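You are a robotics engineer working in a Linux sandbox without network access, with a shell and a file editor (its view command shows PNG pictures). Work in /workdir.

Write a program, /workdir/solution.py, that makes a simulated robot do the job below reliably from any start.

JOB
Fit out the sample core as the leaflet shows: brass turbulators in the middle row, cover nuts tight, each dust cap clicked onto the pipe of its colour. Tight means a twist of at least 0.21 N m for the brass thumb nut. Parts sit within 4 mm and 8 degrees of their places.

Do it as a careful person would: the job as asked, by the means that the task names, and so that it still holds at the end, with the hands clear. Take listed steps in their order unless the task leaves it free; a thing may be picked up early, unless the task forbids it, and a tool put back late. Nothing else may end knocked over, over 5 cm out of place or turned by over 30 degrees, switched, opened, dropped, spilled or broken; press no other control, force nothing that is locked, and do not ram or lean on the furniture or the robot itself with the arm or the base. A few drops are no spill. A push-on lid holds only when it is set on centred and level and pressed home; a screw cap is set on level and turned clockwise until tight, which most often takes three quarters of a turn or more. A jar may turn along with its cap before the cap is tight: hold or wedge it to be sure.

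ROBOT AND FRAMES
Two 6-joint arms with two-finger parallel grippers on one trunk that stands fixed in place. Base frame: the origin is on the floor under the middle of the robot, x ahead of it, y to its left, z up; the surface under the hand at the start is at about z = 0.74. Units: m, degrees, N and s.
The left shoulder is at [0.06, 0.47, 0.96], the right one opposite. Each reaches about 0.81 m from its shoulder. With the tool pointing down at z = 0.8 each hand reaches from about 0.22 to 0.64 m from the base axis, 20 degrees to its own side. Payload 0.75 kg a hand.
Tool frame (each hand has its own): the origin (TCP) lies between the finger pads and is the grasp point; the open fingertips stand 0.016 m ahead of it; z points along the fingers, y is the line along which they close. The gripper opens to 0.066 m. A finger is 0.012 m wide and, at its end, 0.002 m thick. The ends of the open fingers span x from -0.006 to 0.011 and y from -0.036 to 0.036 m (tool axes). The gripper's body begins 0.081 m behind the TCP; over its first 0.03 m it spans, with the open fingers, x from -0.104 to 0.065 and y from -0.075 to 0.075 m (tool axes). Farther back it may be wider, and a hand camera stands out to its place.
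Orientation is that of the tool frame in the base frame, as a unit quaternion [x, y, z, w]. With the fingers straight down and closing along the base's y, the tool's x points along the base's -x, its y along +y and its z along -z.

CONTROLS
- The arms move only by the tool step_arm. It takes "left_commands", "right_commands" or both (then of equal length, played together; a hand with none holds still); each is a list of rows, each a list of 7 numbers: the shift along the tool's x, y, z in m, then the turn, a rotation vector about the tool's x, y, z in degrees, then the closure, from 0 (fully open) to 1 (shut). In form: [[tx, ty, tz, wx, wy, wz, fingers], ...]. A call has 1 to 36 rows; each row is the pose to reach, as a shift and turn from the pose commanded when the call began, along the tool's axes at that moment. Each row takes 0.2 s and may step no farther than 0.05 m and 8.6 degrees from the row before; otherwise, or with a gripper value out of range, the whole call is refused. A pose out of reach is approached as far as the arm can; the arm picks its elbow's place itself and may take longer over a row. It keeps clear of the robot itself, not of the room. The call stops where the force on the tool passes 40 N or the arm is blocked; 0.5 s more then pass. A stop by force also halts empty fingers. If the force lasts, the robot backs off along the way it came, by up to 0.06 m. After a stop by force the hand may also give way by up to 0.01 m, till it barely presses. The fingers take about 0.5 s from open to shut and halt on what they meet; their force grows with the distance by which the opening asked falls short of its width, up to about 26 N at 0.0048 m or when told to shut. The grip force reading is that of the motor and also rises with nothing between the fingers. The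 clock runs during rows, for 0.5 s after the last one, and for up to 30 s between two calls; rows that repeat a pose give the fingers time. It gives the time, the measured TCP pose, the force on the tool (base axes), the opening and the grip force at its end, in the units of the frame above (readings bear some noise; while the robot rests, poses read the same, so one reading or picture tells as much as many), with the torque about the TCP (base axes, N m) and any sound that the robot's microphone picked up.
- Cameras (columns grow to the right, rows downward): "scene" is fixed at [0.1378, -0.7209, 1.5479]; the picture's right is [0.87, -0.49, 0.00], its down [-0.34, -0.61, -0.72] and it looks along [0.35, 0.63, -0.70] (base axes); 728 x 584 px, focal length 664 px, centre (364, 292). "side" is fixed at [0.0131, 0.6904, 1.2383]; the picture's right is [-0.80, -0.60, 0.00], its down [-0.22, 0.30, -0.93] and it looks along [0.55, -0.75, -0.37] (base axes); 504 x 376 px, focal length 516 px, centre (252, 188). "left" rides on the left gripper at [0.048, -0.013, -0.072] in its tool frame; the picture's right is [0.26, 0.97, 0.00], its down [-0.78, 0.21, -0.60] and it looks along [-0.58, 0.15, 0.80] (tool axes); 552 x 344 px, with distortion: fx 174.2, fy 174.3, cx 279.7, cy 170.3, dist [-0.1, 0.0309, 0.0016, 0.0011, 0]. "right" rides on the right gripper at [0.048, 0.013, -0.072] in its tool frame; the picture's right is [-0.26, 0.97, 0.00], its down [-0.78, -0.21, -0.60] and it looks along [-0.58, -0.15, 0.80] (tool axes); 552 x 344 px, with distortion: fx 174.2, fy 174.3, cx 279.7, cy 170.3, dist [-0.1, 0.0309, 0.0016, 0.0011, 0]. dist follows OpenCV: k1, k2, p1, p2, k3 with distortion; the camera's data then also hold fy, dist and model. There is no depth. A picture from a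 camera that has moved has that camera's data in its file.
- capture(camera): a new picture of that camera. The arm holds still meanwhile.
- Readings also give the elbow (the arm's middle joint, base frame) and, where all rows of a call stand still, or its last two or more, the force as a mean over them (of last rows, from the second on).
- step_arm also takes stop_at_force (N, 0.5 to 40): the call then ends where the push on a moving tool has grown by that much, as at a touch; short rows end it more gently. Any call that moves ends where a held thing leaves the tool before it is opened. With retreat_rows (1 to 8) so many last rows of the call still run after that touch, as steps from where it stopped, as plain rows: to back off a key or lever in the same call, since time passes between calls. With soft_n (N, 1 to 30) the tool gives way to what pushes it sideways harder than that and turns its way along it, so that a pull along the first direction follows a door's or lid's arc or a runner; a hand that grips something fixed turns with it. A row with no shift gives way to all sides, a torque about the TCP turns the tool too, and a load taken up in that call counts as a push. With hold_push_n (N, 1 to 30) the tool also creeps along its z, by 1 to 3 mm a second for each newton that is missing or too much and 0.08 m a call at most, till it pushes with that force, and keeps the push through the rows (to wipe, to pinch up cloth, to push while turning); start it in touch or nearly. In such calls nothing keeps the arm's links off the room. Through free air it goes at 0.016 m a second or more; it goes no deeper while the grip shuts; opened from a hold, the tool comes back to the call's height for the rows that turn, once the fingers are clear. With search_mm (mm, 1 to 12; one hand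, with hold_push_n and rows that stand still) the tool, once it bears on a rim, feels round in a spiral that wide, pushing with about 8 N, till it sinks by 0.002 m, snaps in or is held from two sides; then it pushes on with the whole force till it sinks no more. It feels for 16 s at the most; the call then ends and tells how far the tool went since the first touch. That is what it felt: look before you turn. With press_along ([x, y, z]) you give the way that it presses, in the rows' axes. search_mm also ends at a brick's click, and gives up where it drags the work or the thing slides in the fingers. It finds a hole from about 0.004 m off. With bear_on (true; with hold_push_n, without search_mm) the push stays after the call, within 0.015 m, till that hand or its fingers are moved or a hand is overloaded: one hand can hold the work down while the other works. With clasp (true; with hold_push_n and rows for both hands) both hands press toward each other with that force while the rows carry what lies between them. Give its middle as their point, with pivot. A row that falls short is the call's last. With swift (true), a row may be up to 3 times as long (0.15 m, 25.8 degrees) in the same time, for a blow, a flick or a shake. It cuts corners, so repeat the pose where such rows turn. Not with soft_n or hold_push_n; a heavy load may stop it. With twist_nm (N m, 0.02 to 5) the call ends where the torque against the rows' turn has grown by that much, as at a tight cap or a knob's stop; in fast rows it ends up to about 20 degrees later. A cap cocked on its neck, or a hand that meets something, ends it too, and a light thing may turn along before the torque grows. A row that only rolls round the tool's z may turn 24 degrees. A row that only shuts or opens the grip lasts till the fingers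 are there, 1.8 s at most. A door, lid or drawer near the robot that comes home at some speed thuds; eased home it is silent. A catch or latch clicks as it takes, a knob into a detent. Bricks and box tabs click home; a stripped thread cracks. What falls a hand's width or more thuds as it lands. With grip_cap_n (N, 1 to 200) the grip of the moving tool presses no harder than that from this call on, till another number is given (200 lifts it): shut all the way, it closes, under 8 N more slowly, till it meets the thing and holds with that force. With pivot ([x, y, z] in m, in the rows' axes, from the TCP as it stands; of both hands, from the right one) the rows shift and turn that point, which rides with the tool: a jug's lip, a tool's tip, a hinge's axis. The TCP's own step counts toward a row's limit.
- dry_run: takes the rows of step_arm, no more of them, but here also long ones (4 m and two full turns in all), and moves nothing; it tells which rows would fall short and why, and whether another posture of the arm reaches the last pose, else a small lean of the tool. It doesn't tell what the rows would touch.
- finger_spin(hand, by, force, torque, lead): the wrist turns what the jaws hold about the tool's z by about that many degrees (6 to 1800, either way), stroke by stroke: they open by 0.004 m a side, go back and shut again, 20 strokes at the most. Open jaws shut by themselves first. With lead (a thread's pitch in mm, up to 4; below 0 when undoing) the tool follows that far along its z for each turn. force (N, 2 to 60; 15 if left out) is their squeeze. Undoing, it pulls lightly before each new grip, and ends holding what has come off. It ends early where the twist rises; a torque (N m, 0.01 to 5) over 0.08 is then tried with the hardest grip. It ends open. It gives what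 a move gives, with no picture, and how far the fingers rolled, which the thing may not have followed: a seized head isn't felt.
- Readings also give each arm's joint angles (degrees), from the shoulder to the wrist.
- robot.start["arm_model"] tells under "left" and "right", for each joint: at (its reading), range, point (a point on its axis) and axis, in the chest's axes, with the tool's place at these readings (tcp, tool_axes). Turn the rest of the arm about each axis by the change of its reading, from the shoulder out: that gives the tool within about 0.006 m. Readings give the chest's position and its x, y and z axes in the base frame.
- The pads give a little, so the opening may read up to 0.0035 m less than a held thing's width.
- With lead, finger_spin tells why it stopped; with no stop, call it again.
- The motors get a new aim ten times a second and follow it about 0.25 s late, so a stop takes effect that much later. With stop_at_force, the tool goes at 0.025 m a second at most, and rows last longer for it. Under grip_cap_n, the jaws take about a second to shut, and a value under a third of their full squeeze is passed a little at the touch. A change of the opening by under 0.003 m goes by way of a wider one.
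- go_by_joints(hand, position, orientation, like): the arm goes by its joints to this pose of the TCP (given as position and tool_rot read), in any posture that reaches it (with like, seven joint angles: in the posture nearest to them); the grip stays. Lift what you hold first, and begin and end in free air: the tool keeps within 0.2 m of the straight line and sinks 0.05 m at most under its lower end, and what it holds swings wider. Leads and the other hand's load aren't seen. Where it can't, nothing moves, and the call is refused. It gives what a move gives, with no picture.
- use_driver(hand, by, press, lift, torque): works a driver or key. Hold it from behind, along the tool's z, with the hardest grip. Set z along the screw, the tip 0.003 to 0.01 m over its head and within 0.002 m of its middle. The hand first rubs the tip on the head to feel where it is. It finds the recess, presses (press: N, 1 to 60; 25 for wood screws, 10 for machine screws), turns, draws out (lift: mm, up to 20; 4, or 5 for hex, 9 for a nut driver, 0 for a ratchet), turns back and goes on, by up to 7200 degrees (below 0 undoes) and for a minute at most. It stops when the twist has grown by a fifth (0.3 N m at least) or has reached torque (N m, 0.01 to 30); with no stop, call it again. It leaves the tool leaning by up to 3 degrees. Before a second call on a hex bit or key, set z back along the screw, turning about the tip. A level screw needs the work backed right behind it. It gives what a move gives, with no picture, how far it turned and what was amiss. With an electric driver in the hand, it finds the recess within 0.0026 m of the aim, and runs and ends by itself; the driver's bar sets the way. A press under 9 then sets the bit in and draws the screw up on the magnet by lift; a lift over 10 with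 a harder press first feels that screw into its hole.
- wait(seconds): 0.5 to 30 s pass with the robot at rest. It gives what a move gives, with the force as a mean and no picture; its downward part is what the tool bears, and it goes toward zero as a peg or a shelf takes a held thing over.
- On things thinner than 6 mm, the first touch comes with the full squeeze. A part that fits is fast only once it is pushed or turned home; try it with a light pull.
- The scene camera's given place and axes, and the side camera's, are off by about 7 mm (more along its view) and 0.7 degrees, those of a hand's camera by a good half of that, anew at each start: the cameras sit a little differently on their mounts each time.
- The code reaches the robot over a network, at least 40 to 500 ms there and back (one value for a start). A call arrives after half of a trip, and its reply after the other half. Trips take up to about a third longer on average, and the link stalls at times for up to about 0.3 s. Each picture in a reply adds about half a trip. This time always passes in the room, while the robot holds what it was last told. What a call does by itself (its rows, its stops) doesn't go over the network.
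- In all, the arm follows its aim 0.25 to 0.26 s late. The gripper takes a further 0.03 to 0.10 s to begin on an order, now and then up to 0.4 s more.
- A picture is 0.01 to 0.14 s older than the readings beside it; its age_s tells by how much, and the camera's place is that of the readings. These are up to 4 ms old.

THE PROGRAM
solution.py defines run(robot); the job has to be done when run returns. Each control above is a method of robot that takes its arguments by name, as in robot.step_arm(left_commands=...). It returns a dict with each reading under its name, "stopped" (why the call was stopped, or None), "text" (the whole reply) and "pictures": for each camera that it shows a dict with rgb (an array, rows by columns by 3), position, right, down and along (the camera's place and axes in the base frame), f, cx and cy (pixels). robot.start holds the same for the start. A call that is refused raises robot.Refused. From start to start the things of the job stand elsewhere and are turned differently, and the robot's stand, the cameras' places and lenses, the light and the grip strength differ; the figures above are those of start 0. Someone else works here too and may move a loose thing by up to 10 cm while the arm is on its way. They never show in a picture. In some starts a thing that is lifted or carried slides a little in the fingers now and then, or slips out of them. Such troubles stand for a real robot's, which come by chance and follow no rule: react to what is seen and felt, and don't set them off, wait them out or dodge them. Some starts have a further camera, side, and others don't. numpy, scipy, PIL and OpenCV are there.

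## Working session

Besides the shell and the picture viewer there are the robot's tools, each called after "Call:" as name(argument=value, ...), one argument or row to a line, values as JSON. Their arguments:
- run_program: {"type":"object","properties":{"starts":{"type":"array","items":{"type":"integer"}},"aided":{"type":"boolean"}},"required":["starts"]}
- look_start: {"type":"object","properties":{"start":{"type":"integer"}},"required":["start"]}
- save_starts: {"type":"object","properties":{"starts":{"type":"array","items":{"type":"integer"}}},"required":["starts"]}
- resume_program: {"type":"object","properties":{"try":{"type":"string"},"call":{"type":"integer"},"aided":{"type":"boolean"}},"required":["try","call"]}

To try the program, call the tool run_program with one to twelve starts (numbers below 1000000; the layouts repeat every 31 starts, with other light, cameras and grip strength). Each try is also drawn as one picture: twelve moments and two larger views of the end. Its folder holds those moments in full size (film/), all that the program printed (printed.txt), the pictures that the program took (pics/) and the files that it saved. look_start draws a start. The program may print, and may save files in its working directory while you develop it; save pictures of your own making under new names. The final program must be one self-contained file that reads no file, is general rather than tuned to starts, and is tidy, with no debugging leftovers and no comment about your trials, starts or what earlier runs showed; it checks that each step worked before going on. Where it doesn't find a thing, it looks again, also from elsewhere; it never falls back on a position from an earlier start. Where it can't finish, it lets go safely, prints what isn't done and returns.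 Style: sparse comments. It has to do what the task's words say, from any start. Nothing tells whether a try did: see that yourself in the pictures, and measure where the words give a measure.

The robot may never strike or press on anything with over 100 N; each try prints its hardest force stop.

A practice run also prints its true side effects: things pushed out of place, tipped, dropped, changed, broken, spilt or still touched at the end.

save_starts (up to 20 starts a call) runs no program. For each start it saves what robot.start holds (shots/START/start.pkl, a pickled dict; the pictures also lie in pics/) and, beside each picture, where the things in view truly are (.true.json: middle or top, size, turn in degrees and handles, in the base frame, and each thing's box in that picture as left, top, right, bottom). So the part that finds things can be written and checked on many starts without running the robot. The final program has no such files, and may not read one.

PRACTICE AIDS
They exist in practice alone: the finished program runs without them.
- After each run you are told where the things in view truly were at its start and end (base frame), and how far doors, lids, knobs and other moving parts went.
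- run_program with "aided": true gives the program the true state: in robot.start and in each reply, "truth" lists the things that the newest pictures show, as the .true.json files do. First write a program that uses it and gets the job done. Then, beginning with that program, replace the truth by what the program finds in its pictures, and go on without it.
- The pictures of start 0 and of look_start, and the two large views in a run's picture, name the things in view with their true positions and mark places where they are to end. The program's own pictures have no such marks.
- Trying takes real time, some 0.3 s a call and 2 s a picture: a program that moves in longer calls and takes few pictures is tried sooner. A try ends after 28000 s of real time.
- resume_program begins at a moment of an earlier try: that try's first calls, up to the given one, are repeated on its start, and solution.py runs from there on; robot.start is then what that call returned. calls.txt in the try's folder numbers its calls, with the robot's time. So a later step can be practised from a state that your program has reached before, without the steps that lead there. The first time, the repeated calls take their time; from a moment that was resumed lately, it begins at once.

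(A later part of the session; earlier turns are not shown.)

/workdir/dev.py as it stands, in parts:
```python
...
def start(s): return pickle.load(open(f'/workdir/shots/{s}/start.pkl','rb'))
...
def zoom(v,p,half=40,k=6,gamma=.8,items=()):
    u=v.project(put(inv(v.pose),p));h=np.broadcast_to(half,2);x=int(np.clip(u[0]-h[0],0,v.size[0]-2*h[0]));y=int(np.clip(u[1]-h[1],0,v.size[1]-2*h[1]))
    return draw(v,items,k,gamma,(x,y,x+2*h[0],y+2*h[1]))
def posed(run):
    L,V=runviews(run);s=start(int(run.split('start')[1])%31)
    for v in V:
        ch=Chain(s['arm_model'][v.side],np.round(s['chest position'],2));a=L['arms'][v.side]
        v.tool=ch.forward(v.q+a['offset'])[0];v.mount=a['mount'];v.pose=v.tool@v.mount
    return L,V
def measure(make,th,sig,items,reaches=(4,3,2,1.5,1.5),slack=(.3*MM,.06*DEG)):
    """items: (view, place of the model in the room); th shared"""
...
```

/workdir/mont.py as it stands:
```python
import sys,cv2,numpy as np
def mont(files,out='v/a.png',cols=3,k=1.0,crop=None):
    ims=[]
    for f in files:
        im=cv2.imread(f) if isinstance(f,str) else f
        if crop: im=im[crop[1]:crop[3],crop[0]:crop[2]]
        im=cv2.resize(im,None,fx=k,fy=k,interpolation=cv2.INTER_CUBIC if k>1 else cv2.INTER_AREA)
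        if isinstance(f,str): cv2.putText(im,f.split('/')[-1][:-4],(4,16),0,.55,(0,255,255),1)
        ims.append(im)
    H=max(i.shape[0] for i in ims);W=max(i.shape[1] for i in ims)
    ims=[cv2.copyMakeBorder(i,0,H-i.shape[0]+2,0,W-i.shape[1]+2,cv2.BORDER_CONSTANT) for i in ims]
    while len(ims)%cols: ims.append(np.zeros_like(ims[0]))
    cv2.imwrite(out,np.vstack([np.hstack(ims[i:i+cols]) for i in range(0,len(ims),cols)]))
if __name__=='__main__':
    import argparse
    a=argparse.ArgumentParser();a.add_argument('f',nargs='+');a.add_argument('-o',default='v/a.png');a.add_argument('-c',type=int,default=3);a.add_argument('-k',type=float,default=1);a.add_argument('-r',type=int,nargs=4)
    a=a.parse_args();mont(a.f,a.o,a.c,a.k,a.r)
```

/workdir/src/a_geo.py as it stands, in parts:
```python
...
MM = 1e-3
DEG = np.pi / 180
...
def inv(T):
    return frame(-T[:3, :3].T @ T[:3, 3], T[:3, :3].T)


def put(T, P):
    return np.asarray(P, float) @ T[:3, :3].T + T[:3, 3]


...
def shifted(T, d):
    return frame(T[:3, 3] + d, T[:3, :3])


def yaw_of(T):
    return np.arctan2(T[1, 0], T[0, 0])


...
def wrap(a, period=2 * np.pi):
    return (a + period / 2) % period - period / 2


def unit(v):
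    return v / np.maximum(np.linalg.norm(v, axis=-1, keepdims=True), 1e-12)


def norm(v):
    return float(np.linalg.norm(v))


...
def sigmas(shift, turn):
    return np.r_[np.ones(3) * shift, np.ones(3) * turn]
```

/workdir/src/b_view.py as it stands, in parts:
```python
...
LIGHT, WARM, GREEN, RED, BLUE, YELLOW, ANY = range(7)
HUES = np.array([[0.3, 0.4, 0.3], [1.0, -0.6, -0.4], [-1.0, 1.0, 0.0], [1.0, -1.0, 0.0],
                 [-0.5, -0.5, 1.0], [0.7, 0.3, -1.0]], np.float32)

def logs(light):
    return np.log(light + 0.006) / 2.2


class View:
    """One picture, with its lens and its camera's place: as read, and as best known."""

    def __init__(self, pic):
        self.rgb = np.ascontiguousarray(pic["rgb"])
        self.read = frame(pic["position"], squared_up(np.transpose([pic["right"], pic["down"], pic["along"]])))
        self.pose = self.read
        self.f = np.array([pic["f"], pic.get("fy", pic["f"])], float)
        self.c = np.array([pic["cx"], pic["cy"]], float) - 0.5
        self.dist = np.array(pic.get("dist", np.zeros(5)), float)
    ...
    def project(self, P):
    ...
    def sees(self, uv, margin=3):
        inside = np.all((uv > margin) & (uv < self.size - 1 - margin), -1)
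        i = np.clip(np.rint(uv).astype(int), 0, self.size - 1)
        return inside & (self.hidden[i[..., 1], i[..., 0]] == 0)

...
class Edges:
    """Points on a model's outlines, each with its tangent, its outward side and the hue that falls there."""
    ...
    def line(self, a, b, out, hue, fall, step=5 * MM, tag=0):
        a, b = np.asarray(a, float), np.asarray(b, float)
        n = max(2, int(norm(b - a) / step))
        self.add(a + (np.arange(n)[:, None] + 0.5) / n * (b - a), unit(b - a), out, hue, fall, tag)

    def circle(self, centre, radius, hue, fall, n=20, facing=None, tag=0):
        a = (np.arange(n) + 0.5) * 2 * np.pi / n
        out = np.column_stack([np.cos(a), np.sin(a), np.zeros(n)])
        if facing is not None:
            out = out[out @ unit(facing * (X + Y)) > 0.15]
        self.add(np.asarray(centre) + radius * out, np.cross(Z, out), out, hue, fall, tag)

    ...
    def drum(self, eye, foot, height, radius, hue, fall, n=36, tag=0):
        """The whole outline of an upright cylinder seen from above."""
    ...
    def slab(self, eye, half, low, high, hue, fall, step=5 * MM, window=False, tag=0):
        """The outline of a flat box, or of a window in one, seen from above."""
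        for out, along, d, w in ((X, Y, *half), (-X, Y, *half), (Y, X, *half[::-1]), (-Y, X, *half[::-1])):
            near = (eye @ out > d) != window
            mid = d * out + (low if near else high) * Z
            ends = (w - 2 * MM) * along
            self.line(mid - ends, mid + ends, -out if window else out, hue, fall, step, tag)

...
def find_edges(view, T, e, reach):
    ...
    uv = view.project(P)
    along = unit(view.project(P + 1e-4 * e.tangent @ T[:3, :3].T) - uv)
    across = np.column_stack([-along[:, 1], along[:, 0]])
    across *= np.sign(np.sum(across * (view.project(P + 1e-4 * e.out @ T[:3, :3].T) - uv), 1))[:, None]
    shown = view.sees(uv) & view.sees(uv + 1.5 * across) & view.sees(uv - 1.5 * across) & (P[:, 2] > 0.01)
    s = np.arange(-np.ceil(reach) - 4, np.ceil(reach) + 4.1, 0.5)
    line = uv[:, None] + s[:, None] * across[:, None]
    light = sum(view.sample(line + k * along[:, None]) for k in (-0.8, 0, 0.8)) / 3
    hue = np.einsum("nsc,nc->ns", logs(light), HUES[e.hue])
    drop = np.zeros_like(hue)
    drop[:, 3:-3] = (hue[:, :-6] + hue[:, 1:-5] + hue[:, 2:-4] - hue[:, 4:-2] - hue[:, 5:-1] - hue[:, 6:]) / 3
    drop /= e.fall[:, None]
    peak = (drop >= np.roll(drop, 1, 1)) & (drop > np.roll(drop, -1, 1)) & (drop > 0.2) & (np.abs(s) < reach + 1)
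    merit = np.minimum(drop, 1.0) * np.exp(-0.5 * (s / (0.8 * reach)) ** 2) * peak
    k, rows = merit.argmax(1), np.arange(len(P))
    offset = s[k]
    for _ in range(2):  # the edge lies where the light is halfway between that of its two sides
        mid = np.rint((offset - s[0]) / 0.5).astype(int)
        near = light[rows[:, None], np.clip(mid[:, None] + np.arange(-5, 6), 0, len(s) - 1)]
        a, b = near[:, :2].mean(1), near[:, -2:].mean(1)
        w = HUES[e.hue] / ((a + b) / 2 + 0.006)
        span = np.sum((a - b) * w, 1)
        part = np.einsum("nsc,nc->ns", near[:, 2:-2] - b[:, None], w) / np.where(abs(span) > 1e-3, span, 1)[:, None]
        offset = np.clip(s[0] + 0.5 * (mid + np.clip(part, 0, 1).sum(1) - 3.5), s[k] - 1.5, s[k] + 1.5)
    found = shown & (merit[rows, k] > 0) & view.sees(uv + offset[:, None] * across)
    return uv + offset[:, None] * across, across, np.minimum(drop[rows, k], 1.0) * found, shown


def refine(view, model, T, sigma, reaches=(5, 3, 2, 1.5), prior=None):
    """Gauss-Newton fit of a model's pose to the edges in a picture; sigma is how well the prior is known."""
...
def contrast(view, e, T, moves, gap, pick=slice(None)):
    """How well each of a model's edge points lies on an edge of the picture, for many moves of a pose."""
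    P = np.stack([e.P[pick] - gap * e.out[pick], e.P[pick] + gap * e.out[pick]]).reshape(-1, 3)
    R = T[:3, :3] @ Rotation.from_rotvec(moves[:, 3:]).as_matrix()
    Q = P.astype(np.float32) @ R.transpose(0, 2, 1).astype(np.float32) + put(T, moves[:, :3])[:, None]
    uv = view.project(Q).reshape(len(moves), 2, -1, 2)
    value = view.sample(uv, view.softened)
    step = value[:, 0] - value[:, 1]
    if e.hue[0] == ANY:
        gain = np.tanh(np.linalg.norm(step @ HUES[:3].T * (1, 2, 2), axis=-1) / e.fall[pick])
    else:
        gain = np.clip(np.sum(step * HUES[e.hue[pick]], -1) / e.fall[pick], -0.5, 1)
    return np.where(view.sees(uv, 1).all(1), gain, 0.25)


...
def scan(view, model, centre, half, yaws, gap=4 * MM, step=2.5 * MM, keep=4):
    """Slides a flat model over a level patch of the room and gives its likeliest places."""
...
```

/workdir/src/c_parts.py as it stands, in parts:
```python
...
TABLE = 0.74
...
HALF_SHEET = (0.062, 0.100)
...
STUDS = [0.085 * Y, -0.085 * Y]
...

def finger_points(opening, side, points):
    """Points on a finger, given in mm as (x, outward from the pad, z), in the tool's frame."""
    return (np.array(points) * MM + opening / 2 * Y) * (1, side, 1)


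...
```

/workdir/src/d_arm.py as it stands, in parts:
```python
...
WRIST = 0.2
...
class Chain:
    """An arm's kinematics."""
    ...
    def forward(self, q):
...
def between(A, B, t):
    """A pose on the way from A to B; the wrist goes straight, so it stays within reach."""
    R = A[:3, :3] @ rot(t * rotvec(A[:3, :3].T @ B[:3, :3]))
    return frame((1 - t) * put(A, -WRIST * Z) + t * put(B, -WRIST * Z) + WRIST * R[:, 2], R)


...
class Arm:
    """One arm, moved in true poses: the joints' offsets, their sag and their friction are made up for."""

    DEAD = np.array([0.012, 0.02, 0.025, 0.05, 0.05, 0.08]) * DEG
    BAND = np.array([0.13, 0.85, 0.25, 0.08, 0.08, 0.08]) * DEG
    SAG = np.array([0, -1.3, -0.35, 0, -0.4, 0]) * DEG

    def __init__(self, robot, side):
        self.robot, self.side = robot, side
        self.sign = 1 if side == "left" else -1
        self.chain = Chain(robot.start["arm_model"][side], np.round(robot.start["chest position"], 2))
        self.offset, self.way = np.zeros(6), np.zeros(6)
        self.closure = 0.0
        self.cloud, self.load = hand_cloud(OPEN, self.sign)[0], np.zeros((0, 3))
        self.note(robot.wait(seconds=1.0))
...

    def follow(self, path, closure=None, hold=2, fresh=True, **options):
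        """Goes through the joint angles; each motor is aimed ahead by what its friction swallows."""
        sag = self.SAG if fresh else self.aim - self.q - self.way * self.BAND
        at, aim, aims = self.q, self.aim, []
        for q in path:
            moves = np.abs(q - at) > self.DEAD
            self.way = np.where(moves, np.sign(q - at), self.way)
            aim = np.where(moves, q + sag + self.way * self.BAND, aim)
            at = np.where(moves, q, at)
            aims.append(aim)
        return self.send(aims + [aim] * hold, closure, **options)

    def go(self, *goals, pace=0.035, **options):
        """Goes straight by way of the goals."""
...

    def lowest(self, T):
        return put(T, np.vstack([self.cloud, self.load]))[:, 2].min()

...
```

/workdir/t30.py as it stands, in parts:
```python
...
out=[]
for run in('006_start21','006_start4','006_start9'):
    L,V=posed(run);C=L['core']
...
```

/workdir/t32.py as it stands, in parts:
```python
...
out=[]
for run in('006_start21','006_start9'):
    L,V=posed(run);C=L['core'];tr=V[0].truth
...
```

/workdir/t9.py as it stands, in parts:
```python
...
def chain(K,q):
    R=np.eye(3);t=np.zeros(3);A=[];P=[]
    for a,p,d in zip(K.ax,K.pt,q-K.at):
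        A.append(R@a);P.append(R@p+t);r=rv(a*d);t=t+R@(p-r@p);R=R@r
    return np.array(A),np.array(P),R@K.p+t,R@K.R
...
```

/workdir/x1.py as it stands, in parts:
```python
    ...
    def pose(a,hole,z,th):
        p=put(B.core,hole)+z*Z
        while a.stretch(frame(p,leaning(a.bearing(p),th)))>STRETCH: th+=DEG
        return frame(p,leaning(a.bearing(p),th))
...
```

View /workdir/v/a.png

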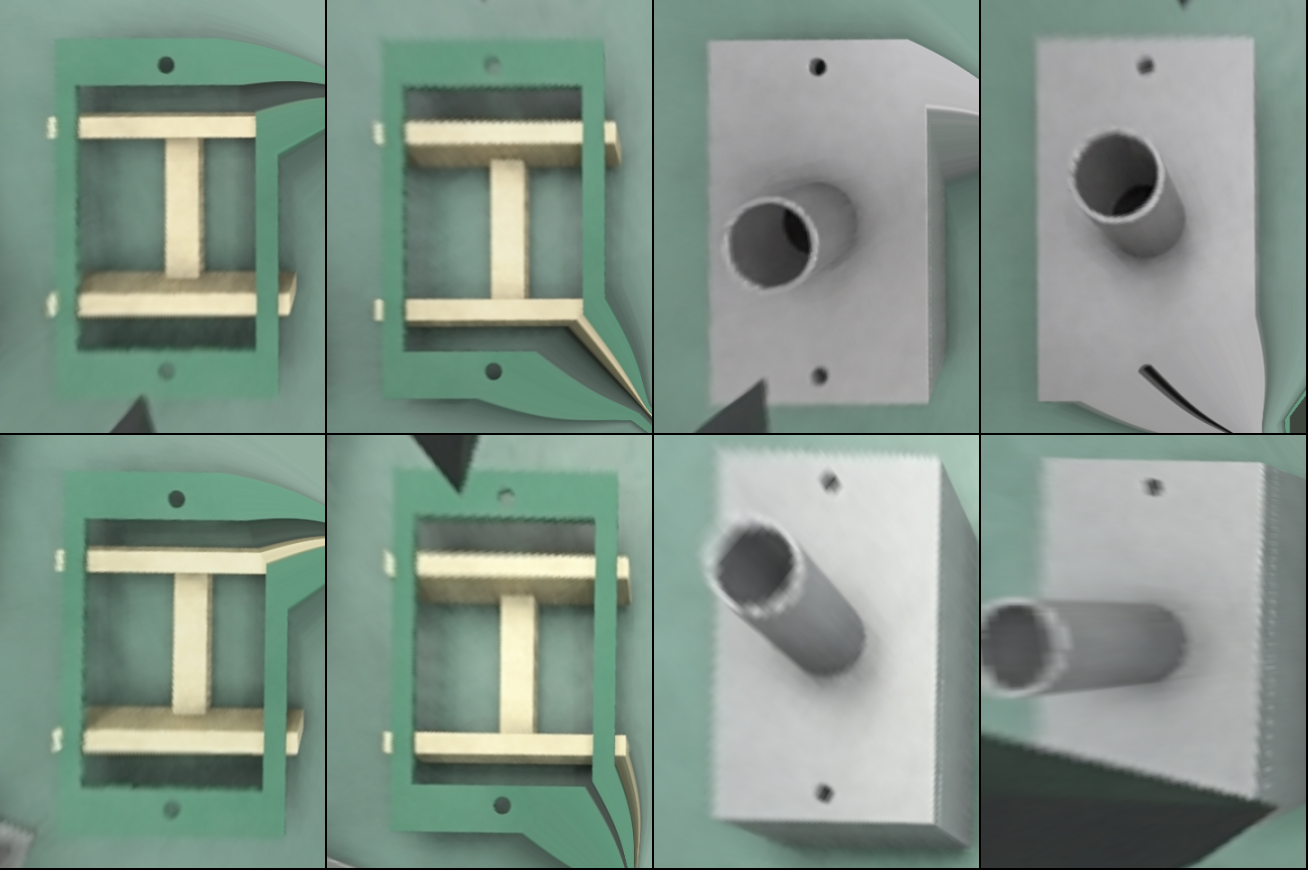

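```bash
cd /workdir && cat > t33.py <<'E'
from dev import *
D=[]
for run in sorted(glob.glob('runs/01[89]*')+glob.glob('runs/020*')):
    L=pickle.load(open(run+'/log.pkl','rb'));s=start(int(run.split('start')[1])%31)
    ch={k:Chain(s['arm_model'][k],np.round(s['chest position'],2)) for k in('left','right')}
    for m in L['moves']:
        if m['rows']<3: continue
        T,ax,pt=ch[m['side']].forward(m['q']);sh=ch[m['side']].shoulder;h=unit((pt[4]-sh)*(X+Y))
        D.append((run[5:]+m['side'][0],m['way'],(m['aim']-m['q'])/DEG,(m['q']-m['q0'])/DEG,(pt[2]-sh)@h,(pt[4]-sh)@h,(T[:3,3]-sh)@h,m['rows'],np.array(m['F'])))
keys=sorted({d[0] for d in D})
for j in range(6):
  for w in(-1,1):
    for k in ['all']+(keys if j in(1,2) else []):
        S=[d for d in D if (k=='all' or d[0]==k) and d[1][j]==w and abs(d[3][j])>.5]
        if len(S)<8: continue
        A=np.array([[1,(d[5]-.5) if j!=4 else d[6]-d[5]] for d in S]);y=np.array([d[2][j] for d in S])
        wt=np.ones(len(y))
        for _ in range(5):
            c=np.linalg.lstsq(A*wt[:,None],y*wt,rcond=None)[0];r=y-A@c;wt=1/np.sqrt(1+(r/.2)**2)
        print(j,w,k,len(S),c,'mad %.2f sd %.2f'%(np.median(abs(r)),r.std()))
S=[d for d in D if d[0]=='020_start4l' and abs(d[3][1])>.3]
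for d in S[-40:]: print(d[1][1:3],d[2][1:3],d[3][1:3],'%.2f %.2f'%(d[4],d[5]),d[7],d[8])
E
python t33.py
```

```text
0 -1 all 153 [-0.15  0.06] mad 0.08 sd 0.16
0 1 all 124 [ 0.16 -0.24] mad 0.07 sd 0.11
1 -1 all 170 [-2.82 -5.63] mad 0.12 sd 0.21
1 -1 018_start0l 29 [-2.72 -4.61] mad 0.12 sd 0.19
1 -1 018_start0r 9 [-2.63 -4.83] mad 0.05 sd 0.07
1 -1 018_start16l 13 [-2.94 -5.29] mad 0.07 sd 0.13
1 -1 018_start16r 9 [-2.71 -6.05] mad 0.13 sd 0.16
1 -1 018_start8l 23 [-2.86 -6.22] mad 0.12 sd 0.18
1 -1 018_start8r 16 [-2.85 -6.33] mad 0.07 sd 0.13
1 -1 019_start4l 9 [-3.01 -5.76] mad 0.17 sd 0.19
1 -1 019_start8l 8 [-2.78 -6.02] mad 0.13 sd 0.18
1 -1 020_start4l 14 [-2.92 -5.53] mad 0.09 sd 0.17
1 1 all 386 [-0.35 -1.75] mad 0.14 sd 0.22
1 1 018_start0l 94 [-0.26 -1.75] mad 0.09 sd 0.18
1 1 018_start0r 12 [-0.47 -3.56] mad 0.06 sd 0.15
1 1 018_start16l 37 [-0.3  -2.97] mad 0.12 sd 0.15
1 1 018_start16r 11 [-0.38 -0.6 ] mad 0.09 sd 0.19
1 1 018_start4l 10 [-0.55 -2.03] mad 0.09 sd 0.20
1 1 018_start8l 67 [-0.4  -0.14] mad 0.13 sd 0.22
1 1 018_start8r 36 [-0.36 -0.4 ] mad 0.12 sd 0.18
1 1 019_start4l 18 [-0.55 -2.1 ] mad 0.11 sd 0.22
1 1 019_start8l 14 [-0.24 -1.41] mad 0.20 sd 0.33
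1 1 019_start8r 16 [-0.49 -1.2 ] mad 0.08 sd 0.19
1 1 020_start4l 28 [-0.43 -1.45] mad 0.10 sd 0.21
1 1 020_start8l 15 [-0.27 -1.44] mad 0.08 sd 0.21
1 1 020_start8r 16 [-0.51 -0.07] mad 0.10 sd 0.18
2 -1 all 138 [-0.68  0.37] mad 0.24 sd 0.47
2 -1 018_start0l 22 [-0.63  0.1 ] mad 0.18 sd 0.31
2 -1 018_start16l 10 [-0.64 -1.5 ] mad 0.08 sd 0.31
2 -1 018_start4l 8 [-0.35  3.6 ] mad 0.19 sd 0.41
2 -1 018_start8l 9 [-0.68  1.56] mad 0.26 sd 0.42
2 -1 018_start8r 8 [-1.08  9.83] mad 0.07 sd 0.30
2 -1 019_start4l 9 [-0.49  2.35] mad 0.12 sd 0.42
2 -1 020_start4l 23 [-0.63  0.24] mad 0.22 sd 0.43
2 -1 020_start8l 9 [-0.78  0.34] mad 0.20 sd 0.34
2 1 all 276 [-0.02 -0.46] mad 0.20 sd 0.32
2 1 018_start0l 62 [-0.11 -1.23] mad 0.20 sd 0.37
2 1 018_start0r 13 [ 0.05 -0.25] mad 0.12 sd 0.18
2 1 018_start16l 28 [0.12 0.91] mad 0.20 sd 0.27
2 1 018_start16r 12 [0.23 2.36] mad 0.16 sd 0.31
2 1 018_start8l 42 [-0.11  0.17] mad 0.22 sd 0.33
2 1 018_start8r 27 [-0.14 -0.52] mad 0.23 sd 0.35
2 1 019_start4l 10 [0.1  0.05] mad 0.19 sd 0.28
2 1 019_start8l 9 [-0.   -0.57] mad 0.04 sd 0.21
2 1 019_start8r 15 [ 0.01 -0.95] mad 0.12 sd 0.16
2 1 020_start4l 13 [-0.06 -1.44] mad 0.11 sd 0.19
2 1 020_start8l 9 [-0.03 -0.86] mad 0.21 sd 0.30
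2 1 020_start8r 14 [0.05 0.28] mad 0.10 sd 0.14
3 -1 all 291 [-0.23 -0.62] mad 0.26 sd 0.51
3 1 all 223 [ 0.22 -0.08] mad 0.28 sd 0.46
4 -1 all 353 [-0.12 -1.  ] mad 0.18 sd 0.28
4 1 all 157 [ 0.37 -1.76] mad 0.18 sd 0.32
5 -1 all 249 [-0.16  0.56] mad 0.27 sd 0.43
5 1 all 303 [ 0.18 -0.09] mad 0.30 sd 0.53
[ 1. -1.] [-0.92 -0.11] [ 9.85 -2.86] 0.25 0.54 4 [-4.3  5.   0.5]
[ 1. -1.] [-0.87  0.18] [  5.05 -13.79] 0.26 0.56 7 [-3.4  6.  -0.3]
[-1.  1.] [-3.04  0.04] [-6.66 15.57] 0.24 0.53 5 [ 7.5 -9.2 -0.7]
[-1.  1.] [-2.31 -0.13] [-28.13  36.99] 0.12 0.40 12 [ 6.2 -4.8 -0.2]
[ 1. -1.] [-0.22 -1.08] [ 24.9 -49.1] 0.23 0.53 9 [-10.9   6.6  -3.2]
[ 1. -1.] [-0.58 -0.36] [ 9.63 -3.38] 0.26 0.56 8 [-7.6  4.1 -0.4]
[-1.  1.] [-2.89 -0.2 ] [-4.56 15.65] 0.25 0.54 5 [10.8 -4.  -2.2]
[ 1. -1.] [-0.9   0.39] [  7.24 -17.95] 0.27 0.57 10 [-10.9   8.5  -1.3]
[-1.  1.] [-1.9   0.26] [-54.87  71.22] 0.03 0.31 12 [ 5.4 -4.   0.1]
[ 1. -1.] [-0.27 -0.63] [ 20.06 -11.32] 0.14 0.40 7 [-3.8  4.9 -0.3]
[1. 1.] [-0.26  0.26] [ 9.14 16.5 ] 0.18 0.35 21 [ 0.6 -1.4  2.4]
[1. 1.] [-0.17  0.22] [0.82 0.52] 0.18 0.34 3 [1.7 0.1 2.5]
[1. 1.] [-0.09  0.11] [0.89 0.31] 0.19 0.34 3 [1.3 0.4 2.3]
[ 1. -1.] [-0.29 -0.42] [ 1.41 -0.06] 0.19 0.34 3 [-2.7  1.3  3. ]
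[-1. -1.] [-2.17 -0.83] [-12.36  -0.24] 0.14 0.34 7 [-0.6  0.6 -4.8]
[1. 1.] [-0.29 -0.57] [ 42.77 -81.73] 0.29 0.58 17 [ 2.8 -1.3  2.8]
[1. 1.] [-0.5  -0.06] [1.28 0.9 ] 0.29 0.58 4 [ 2.1 -2.   2. ]
[1. 1.] [-0.62 -0.15] [1.81 0.79] 0.29 0.58 4 [ 1.9 -1.3  2.5]
[ 1. -1.] [-0.61 -0.35] [ 2.04 -0.4 ] 0.30 0.58 4 [-10.    6.4   3.2]
[ 1. -1.] [-0.57 -0.43] [ 1.7  -1.36] 0.30 0.59 3 [-9.9  7.7  3.2]
[-1. -1.] [-3.4  -0.42] [-1.81  0.08] 0.30 0.58 3 [ 4.4 -2.5 -4.3]
[-1.  1.] [-3.46  0.11] [-1.59  4.53] 0.29 0.58 3 [12.  -9.4 -4.4]
[-1. -1.] [-3.16 -0.94] [-0.59 -0.23] 0.29 0.58 3 [-0.3 -0.4 -3.7]
[1. 1.] [-0.67 -0.21] [ 1.37 -0.73] 0.29 0.58 4 [-9.5  7.3  2.5]
[-1. -1.] [-3.83  0.34] [-3.96 -1.63] 0.29 0.58 6 [-0.3  0.1 -3.2]
[ 1. -1.] [-0.41 -0.68] [ 3.8 -2.4] 0.29 0.58 3 [-9.3  8.   2.2]
[ 1. -1.] [-0.99 -0.61] [-0.72  1.6 ] 0.29 0.58 9 [-1.5  0.5  1.1]
[-1. -1.] [-3.43 -0.58] [-4.39 -0.62] 0.29 0.57 6 [ 0.   1.4 -3. ]
[ 1. -1.] [-0.16 -1.12] [ 3.28 -1.85] 0.29 0.58 3 [-7.6  6.8  2.5]
[ 1. -1.] [-0.47 -0.71] [ 1.13 -0.82] 0.29 0.58 3 [-9.9  7.6  3.1]
[ 1. -1.] [-0.67 -1.03] [-1.01  2.44] 0.29 0.58 7 [-7.1  4.7  0.8]
[-1. -1.] [-3.26 -1.1 ] [-4.49 -0.19] 0.29 0.58 5 [ 0.4  1.1 -4. ]
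[ 1. -1.] [-0.5  -0.66] [ 3.26 -1.55] 0.29 0.58 3 [-9.2  9.2  1.3]
[ 1. -1.] [-0.52 -0.48] [ 0.95 -0.71] 0.29 0.58 3 [-8.1  6.8  2.2]
[-1. -1.] [-3.48 -0.14] [-4.35 -1.06] 0.29 0.58 5 [ 0.2  0.3 -3.7]
[ 1. -1.] [-0.18 -1.15] [ 3.45 -1.81] 0.29 0.58 3 [-3.6  4.6  2.9]
[ 1. -1.] [-0.34 -1.04] [ 1.02 -0.8 ] 0.29 0.58 3 [-9.2  7.2  2.8]
[ 1. -1.] [-0.66 -0.58] [ 0.94 -0.51] 0.30 0.58 3 [-8.   8.9  3. ]
[ 1. -1.] [-0.52 -0.83] [-0.94  2.1 ] 0.29 0.58 8 [-8.8  4.7  2. ]
[-1. -1.] [-3.29 -0.74] [-4.51 -0.49] 0.29 0.58 6 [ 3.8 -2.4 -4.2]
```

```bash
cd /workdir && python - <<'E'
import re
def sub(f,a,b,n=1):
    s=open(f).read();assert s.count(a)>=1,(f,a);open(f,'w').write(s.replace(a,b,n))
f='src/b_view.py'
sub(f,"[-0.5, -0.5, 1.0], [0.7, 0.3, -1.0]], np.float32)","[-0.5, -0.5, 1.0], [0.7, 0.3, -1.0], [0, 0, 0]], np.float32)")
sub(f,'''class View:
''','''def fallen(step, hue, fall):
    """How much of the expected fall in hue a step in colour shows."""
    size = np.linalg.norm(step @ HUES[:3].T * np.float32([1, 2, 2]), axis=-1) if np.any(hue == ANY) else 0
    return np.where(hue == ANY, size, np.sum(step * HUES[hue], -1)) / fall


class View:
''')
sub(f,'''    hue = np.einsum("nsc,nc->ns", logs(light), HUES[e.hue])
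    drop = np.zeros_like(hue)
    drop[:, 3:-3] = (hue[:, :-6] + hue[:, 1:-5] + hue[:, 2:-4] - hue[:, 4:-2] - hue[:, 5:-1] - hue[:, 6:]) / 3
    drop /= e.fall[:, None]
''','''    c = logs(light)
    drop = np.zeros(c.shape[:2])
    drop[:, 3:-3] = fallen((c[:, :-6] + c[:, 1:-5] + c[:, 2:-4] - c[:, 4:-2] - c[:, 5:-1] - c[:, 6:]) / 3,
                           e.hue[:, None], e.fall[:, None])
''')
sub(f,"        w = HUES[e.hue] / ((a + b) / 2 + 0.006)","        w = np.where(e.hue[:, None] == ANY, unit(logs(a) - logs(b)), HUES[e.hue]) / ((a + b) / 2 + 0.006)")
sub(f,'''    step = value[:, 0] - value[:, 1]
    if e.hue[0] == ANY:
        gain = np.tanh(np.linalg.norm(step @ HUES[:3].T * (1, 2, 2), axis=-1) / e.fall[pick])
    else:
        gain = np.clip(np.sum(step * HUES[e.hue[pick]], -1) / e.fall[pick], -0.5, 1)
''','''    gain = fallen(value[:, 0] - value[:, 1], e.hue[pick], e.fall[pick])
    gain = np.where(e.hue[pick] == ANY, np.tanh(gain), np.clip(gain, -0.5, 1))
''')
f='src/d_arm.py'
sub(f,'''    BAND = np.array([0.13, 0.85, 0.25, 0.08, 0.08, 0.08]) * DEG
    SAG = np.array([0, -1.3, -0.35, 0, -0.4, 0]) * DEG
''','')
sub(f,'''    def follow(self, path''','''    def lag(self, q):
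        """How far each motor trails its aim by the arm's weight, and by friction against the way it turns."""
        out = norm((put(self.chain.forward(q)[0], -WRIST * Z) - self.chain.shoulder)[:2])
        return (np.array([0, 0.26 - 3.69 * out, -0.35, 0, -0.4, 0]) * DEG,
                np.array([0.13, 0.22 + 1.65 * out, 0.25, 0.08, 0.08, 0.08]) * DEG)

    def follow(self, path''')
sub(f,'''        sag = self.SAG if fresh else self.aim - self.q - self.way * self.BAND
''','''        sag, band = self.lag(self.q)
        extra = 0 if fresh else self.aim - self.q - sag - self.way * band
''')
sub(f,'''            aim = np.where(moves, q + sag + self.way * self.BAND, aim)
''','''            sag, band = self.lag(q)
            aim = np.where(moves, q + sag + extra + self.way * band, aim)
''')
sub(f,'''    def lowest(self, T):''','''    def dock(self, goal, points, heights, within=0.5 * MM, tries=4):
        """Lowers the tool toward a pose, step by step, until these points of it lie over their places."""
        for n, height in enumerate(list(heights) + [heights[-1]] * tries):
            miss = put(goal, points) + height * Z - put(self.tool, points)
            rise = miss[:, 2].mean()
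            if n >= len(heights) and np.linalg.norm(miss[:, :2], axis=1).max() < within and rise > -1.5 * MM:
                break
            self.go(between(self.tool, shifted(goal, (height - max(rise + 0.4 * MM, 0)) * Z), 0.8),
                    pace=0.006, hold=1, fresh=False)
        return put(self.tool, points) - put(goal, points)

    def lowest(self, T):''')
f='src/c_parts.py'
sub(f,'''def finger_points(''','''GASKET, HALF_WINDOW, STAND = 2 * MM, (0.049, 0.073), 16 * MM
COVER, HALF_COVER = 25 * MM, (0.060, 0.100)
NOZZLE, NOZZLE_RADIUS = 25 * MM, 22 * MM
NUT, NUT_RADIUS = 15 * MM, 13.8 * MM
CAP, CAP_RADIUS = 17 * MM, 11.2 * MM


def gasket_model(eye):
    e = Edges()
    e.slab(eye, HALF_SHEET, -GASKET, 0, GREEN, 0.25, 4 * MM)
    e.slab(eye, HALF_WINDOW, -GASKET, 0, GREEN, 0.25, 4 * MM, window=True)
    for stud in STUDS:
        e.circle(stud - GASKET / 2 * Z, 4.2 * MM, GREEN, -0.25, 12, tag=1)
    return e


def cover_model(eye, hue=WARM):
    e = Edges()
    e.slab(eye, HALF_COVER, -COVER, 0, hue, 0.2, 4 * MM)
    for out, along, d, w in ((X, Y, *HALF_COVER), (Y, X, *HALF_COVER[::-1])):
        if abs(eye @ out) > d + 0.02:
            out = out * np.sign(eye @ out)
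            e.line(d * out - (w - 2 * MM) * along, d * out + (w - 2 * MM) * along, out, LIGHT, 0.2, 4 * MM, tag=2)
    corners = np.array([(i * HALF_COVER[0], j * HALF_COVER[1], 0) for i in (-1, 1) for j in (-1, 1)])
    sideways = unit(np.cross(Z, corners - eye)) @ eye
    for n, side in ((sideways.argmax(), -1), (sideways.argmin(), 1)) if norm(eye[:2]) > 0.12 else ():
        e.line(corners[n] - 2 * MM * Z, corners[n] - (COVER - 2 * MM) * Z, side * unit(np.cross(Z, corners[n] - eye)),
               hue, 0.2, 2 * MM, tag=3)
    for stud in STUDS:
        e.circle(stud, 4.9 * MM, LIGHT, -0.5, 14, tag=1)
    if eye[2] > NOZZLE + 0.02:
        e.circle(NOZZLE * Z, 19 * MM, LIGHT, -0.4, 30, tag=4)
    e.circle(0 * Z, NOZZLE_RADIUS, LIGHT, -0.2, 30, eye, tag=5)
    return e


def nut_model(eye):
    e = Edges()
    e.drum(eye, -NUT * Z, NUT, NUT_RADIUS, YELLOW, 0.4)
    e.circle(0 * Z, 4.4 * MM, LIGHT, -0.4, 16, tag=1)
    return e


def cap_model(eye, hue):
    e = Edges()
    e.drum(eye, -CAP * Z, CAP, CAP_RADIUS, hue, 0.4)
    return e


def finger_points(''')
E
cat > t34.py <<'E'
from dev import *
out=[]
for run in('006_start21','006_start9','006_start4'):
    L,V=posed(run);C=L['core'];tr=V[0].truth
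    for t in tr:
        for name,model,z in(('gasket',gasket_model,TABLE+STAND+GASKET),('cover',cover_model,TABLE+COVER)):
            if name not in t['name']: continue
            p=np.array([*t['centre'][:2],z])
            S=sorted([v for v in V if norm(put(inv(v.pose),p))<.36 and v.sees(v.project(put(inv(v.pose),p)))],key=lambda v:norm(put(inv(v.pose),p)))
            for v in S[:4]:
                t0=time.time();pl=scan(v,model,p+[.04,-.05,0],(.16,.18),np.arange(-90,90,4)*DEG,keep=3)
                fs=[refine(v,model,inv(v.pose)@T,sigmas(4*MM,2*DEG)*(1,1,.3,.1,.1,1)) for T in pl];f=max(fs,key=lambda f:f.count);W=v.pose@f.T
                print(run,name,v.file[-14:],'%.2f'%norm(f.T[:3,3]),(W[:3,3]-p)*1e3,'%.1f'%(wrap(yaw_of(W)-np.radians(t['yaw']+90),np.pi)/DEG),[(g.count,round(g.share,2)) for g in fs],'%.1f'%(time.time()-t0))
                if v is S[0]: out.append(zoom(v,p,(110,80),2,items=[(model,f.T)]))
mont(out,cols=3)
E
python t34.py
```

```text
006_start21 gasket /160_right.png 0.19 [-2.21  0.56  1.4 ] 0.1 [(212, 0.8), (133, 0.5), (132, 0.52)] 0.6
006_start21 gasket /162_right.png 0.19 [-1.97  1.02  1.33] 0.1 [(208, 0.83), (133, 0.49), (128, 0.57)] 0.6
006_start21 gasket /158_right.png 0.23 [-2.25  1.01  1.72] 0.1 [(262, 0.92), (149, 0.51), (137, 0.49)] 0.6
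006_start21 cover /168_right.png 0.18 [-2.94  1.3   2.23] 0.4 [(215, 0.9), (39, 0.18), (57, 0.39)] 0.5
006_start21 cover /170_right.png 0.19 [-2.16  1.24  1.16] 0.0 [(148, 0.8), (70, 0.4), (72, 0.31)] 0.6
006_start21 cover /166_right.png 0.24 [-2.88  1.39  1.54] 0.4 [(250, 0.95), (54, 0.36), (58, 0.35)] 0.6
006_start21 cover /154_right.png 0.26 [-2.16  0.68  1.05] 0.4 [(97, 0.76), (53, 0.42), (56, 0.34)] 0.6
006_start9 gasket /159_right.png 0.18 [-7.33 -2.    2.45] -0.8 [(210, 0.8), (102, 0.41), (118, 0.43)] 0.6
006_start9 gasket /161_right.png 0.18 [-8.13 -1.94  1.78] -0.8 [(210, 0.79), (113, 0.42), (115, 0.46)] 0.6
006_start9 gasket /156_right.png 0.22 [-7.92 -1.57  2.76] -0.8 [(258, 0.93), (142, 0.5), (141, 0.52)] 0.6
006_start9 gasket /113_right.png 0.31 [-8.38 -3.44  0.16] -0.8 [(77, 0.67), (65, 0.56), (62, 0.54)] 0.6
006_start9 cover /151_right.png 0.31 [-7.13 -6.44  2.39] -1.2 [(283, 0.88), (26, 0.09), (135, 0.42)] 0.6
006_start9 cover /159_right.png 0.31 [-4.79 -6.61  1.55] -1.2 [(186, 0.8), (56, 0.24), (60, 0.23)] 0.6
006_start4 gasket /159_right.png 0.18 [-2.3  -5.62  1.08] -0.4 [(200, 0.86), (126, 0.6), (114, 0.44)] 0.6
006_start4 gasket /161_right.png 0.19 [-2.06 -5.18  1.3 ] -0.5 [(197, 0.77), (123, 0.46), (113, 0.47)] 0.6
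006_start4 gasket /157_right.png 0.22 [-2.2  -5.24  1.35] -0.4 [(253, 0.88), (147, 0.52), (150, 0.52)] 0.6
006_start4 gasket /183_right.png 0.28 [-1.06 -4.58  1.13] -0.0 [(132, 0.87), (75, 0.44), (76, 0.32)] 0.6
006_start4 cover /167_right.png 0.19 [-3.03 -6.54  0.06] -0.7 [(165, 0.83), (72, 0.39), (81, 0.36)] 0.6
006_start4 cover /169_right.png 0.20 [-2.6  -6.41  0.57] -0.9 [(220, 0.92), (38, 0.17), (102, 0.45)] 0.6
006_start4 cover /164_right.png 0.24 [-2.59 -6.29  0.15] -0.7 [(270, 0.92), (58, 0.38), (58, 0.38)] 0.5
006_start4 cover /159_right.png 0.27 [-1.5  -5.39  0.32] -0.7 [(199, 0.8), (59, 0.23), (39, 0.15)] 0.5
```

View /workdir/v/a.png

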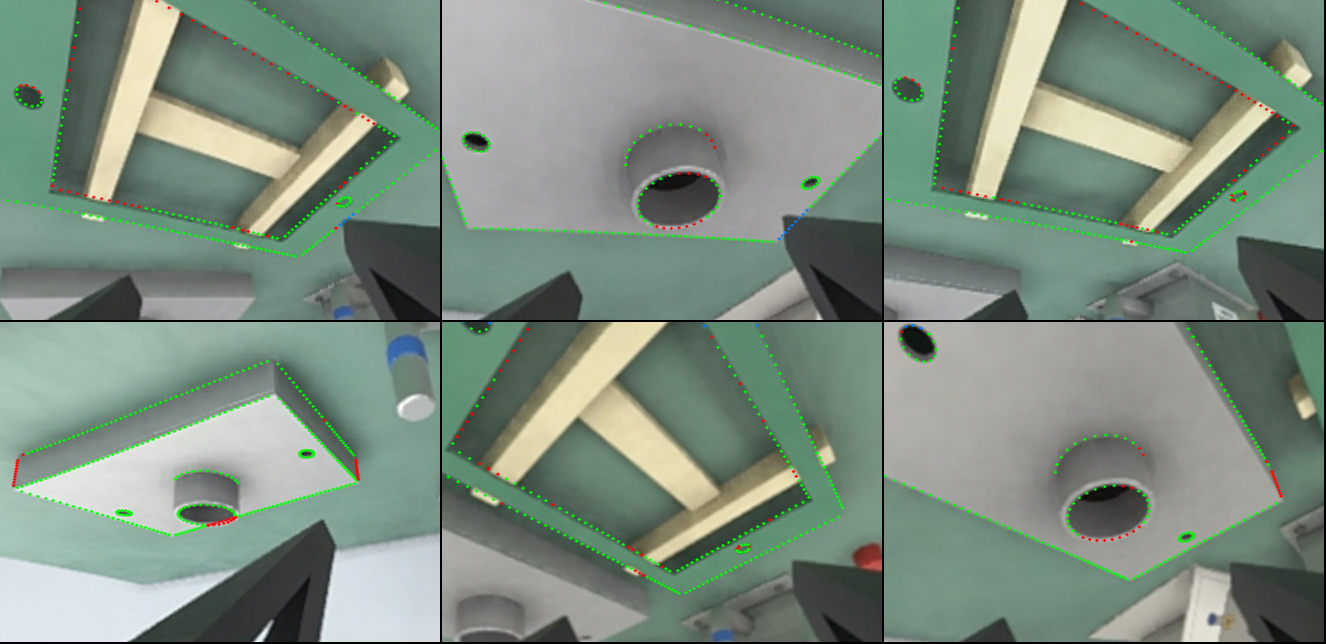

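```bash
cd /workdir && sed -i 's/((sideways.argmax(), -1), (sideways.argmin(), 1))/((sideways.argmax(), 1), (sideways.argmin(), -1))/' src/c_parts.py && cat > t35.py <<'E'
from dev import *
exec(open('m3.py').read().split('out=[]')[0])
out=[]
for run in('006_start21','006_start9','006_start4'):
    L,V=posed(run);C=L['core'];tr=V[0].truth
    for t in tr:
        for name,model,z in(('gasket',gasket_model,TABLE+STAND+GASKET),('cover',cover_model,TABLE+COVER)):
            if name not in t['name']: continue
            p=np.array([*t['centre'][:2],z])
            S=sorted([v for v in V if norm(put(inv(v.pose),p))<.32 and v.sees(v.project(put(inv(v.pose),p)))],key=lambda v:norm(put(inv(v.pose),p)))
            it=[]
            for v in S[:4]:
                pl=scan(v,model,p,(.03,.03),np.arange(-90,90,4)*DEG,keep=1)
                f=refine(v,model,inv(v.pose)@pl[0],sigmas(4*MM,2*DEG)*(1,1,.3,.1,.1,1));it.append((v,v.pose@f.T))
            if name=='gasket':
                def make(t):
                    def m(eye):
                        e=Edges();hx,hy,wx,wy,d,r=t
                        for out,al,dd,w,d0 in((X,Y,hx,.098,.062),(-X,Y,hx,.098,.062),(Y,X,hy,.06,.1),(-Y,X,hy,.06,.1)):
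                            z=-.002*Z*(eye@out>d0);e.line(dd*out-w*al+z,dd*out+w*al+z,out,GREEN,.25,2*MM)
                        for out,al,dd,w,d0 in((X,Y,wx,.07,.049),(-X,Y,wx,.07,.049),(Y,X,wy,.046,.073),(-Y,X,wy,.046,.073)):
                            z=-.002*Z*(eye@out<d0);e.line(dd*out-w*al+z,dd*out+w*al+z,-out,GREEN,.25,2*MM)
                        for s in(-1,1): e.circle([0,s*d,0],r,GREEN,-.25,24,eye-[0,s*d,0]);e.circle([0,s*d,-.002],r,GREEN,-.25,24,[0,s*d,0]-eye)
                        return e
                    return m
                th,Ts,med,sd=measure(make,np.array([62,100,49,73,85,4.5])*MM,np.array([.01,.01,2,2,1,1])*MM,it,slack=(2*MM,.3*DEG))
            else:
                def make(t):
                    def m(eye):
                        e=Edges();hx,hy,h,d,r,rn,ri,hn=t
                        for out,al,dd,w,d0 in((X,Y,hx,.098,.06),(-X,Y,hx,.098,.06),(Y,X,hy,.058,.1),(-Y,X,hy,.058,.1)):
                            z=-h*Z*(eye@out>d0);e.line(dd*out-w*al+z,dd*out+w*al+z,out,WARM,.2,2*MM)
                            if eye@out>d0+.02: e.line(dd*out-w*al,dd*out+w*al,out,LIGHT,.2,2*MM)
                        for s in(-1,1): e.circle([0,s*d,0],r,LIGHT,-.5,24)
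                        e.circle([0,0,hn],ri,LIGHT,-.4,40);e.circle([0,0,hn],rn,LIGHT,.25,40,eye);e.circle([0,0,0],rn,LIGHT,-.2,40,eye)
                        return e
                    return m
                th,Ts,med,sd=measure(make,np.array([60,100,25,85,4.9,22,19,25])*MM,np.array([1,.01,2,1,1,2,2,2])*MM,it,slack=(2*MM,.3*DEG))
            print(run,name,th*1e3,med,sd*1e3)
            out.append(zoom(it[0][0],p,(110,80),2,items=[(make(th),Ts[0])]))
mont(out,cols=3)
E
python t35.py
```

```text
006_start21 gasket [ 62.   100.    50.05  73.72  85.15   4.41] (np.float64(0.16), 1578) [0.01 0.01 0.04 0.05 0.1  0.06]
006_start21 cover [ 59.93 100.    24.91  85.15   4.85  22.12  19.01  23.77] (np.float64(0.1), 1482) [0.06 0.01 0.17 0.07 0.04 0.06 0.05 0.08]
006_start9 gasket [ 62.   100.    50.06  73.61  85.22   4.48] (np.float64(0.2), 1807) [0.01 0.01 0.03 0.05 0.1  0.07]
006_start9 cover [ 59.84 100.    25.49  84.98   4.99  21.97  18.02  24.17] (np.float64(0.07), 584) [0.2  0.01 0.16 0.2  0.14 0.23 0.17 0.17]
006_start4 gasket [ 62.   100.    49.92  73.63  84.98   4.36] (np.float64(0.21), 1815) [0.01 0.01 0.04 0.05 0.1  0.06]
006_start4 cover [ 59.86 100.    24.9   85.03   4.92  22.11  18.88  23.72] (np.float64(0.11), 1737) [0.06 0.01 0.12 0.07 0.04 0.06 0.05 0.07]
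```

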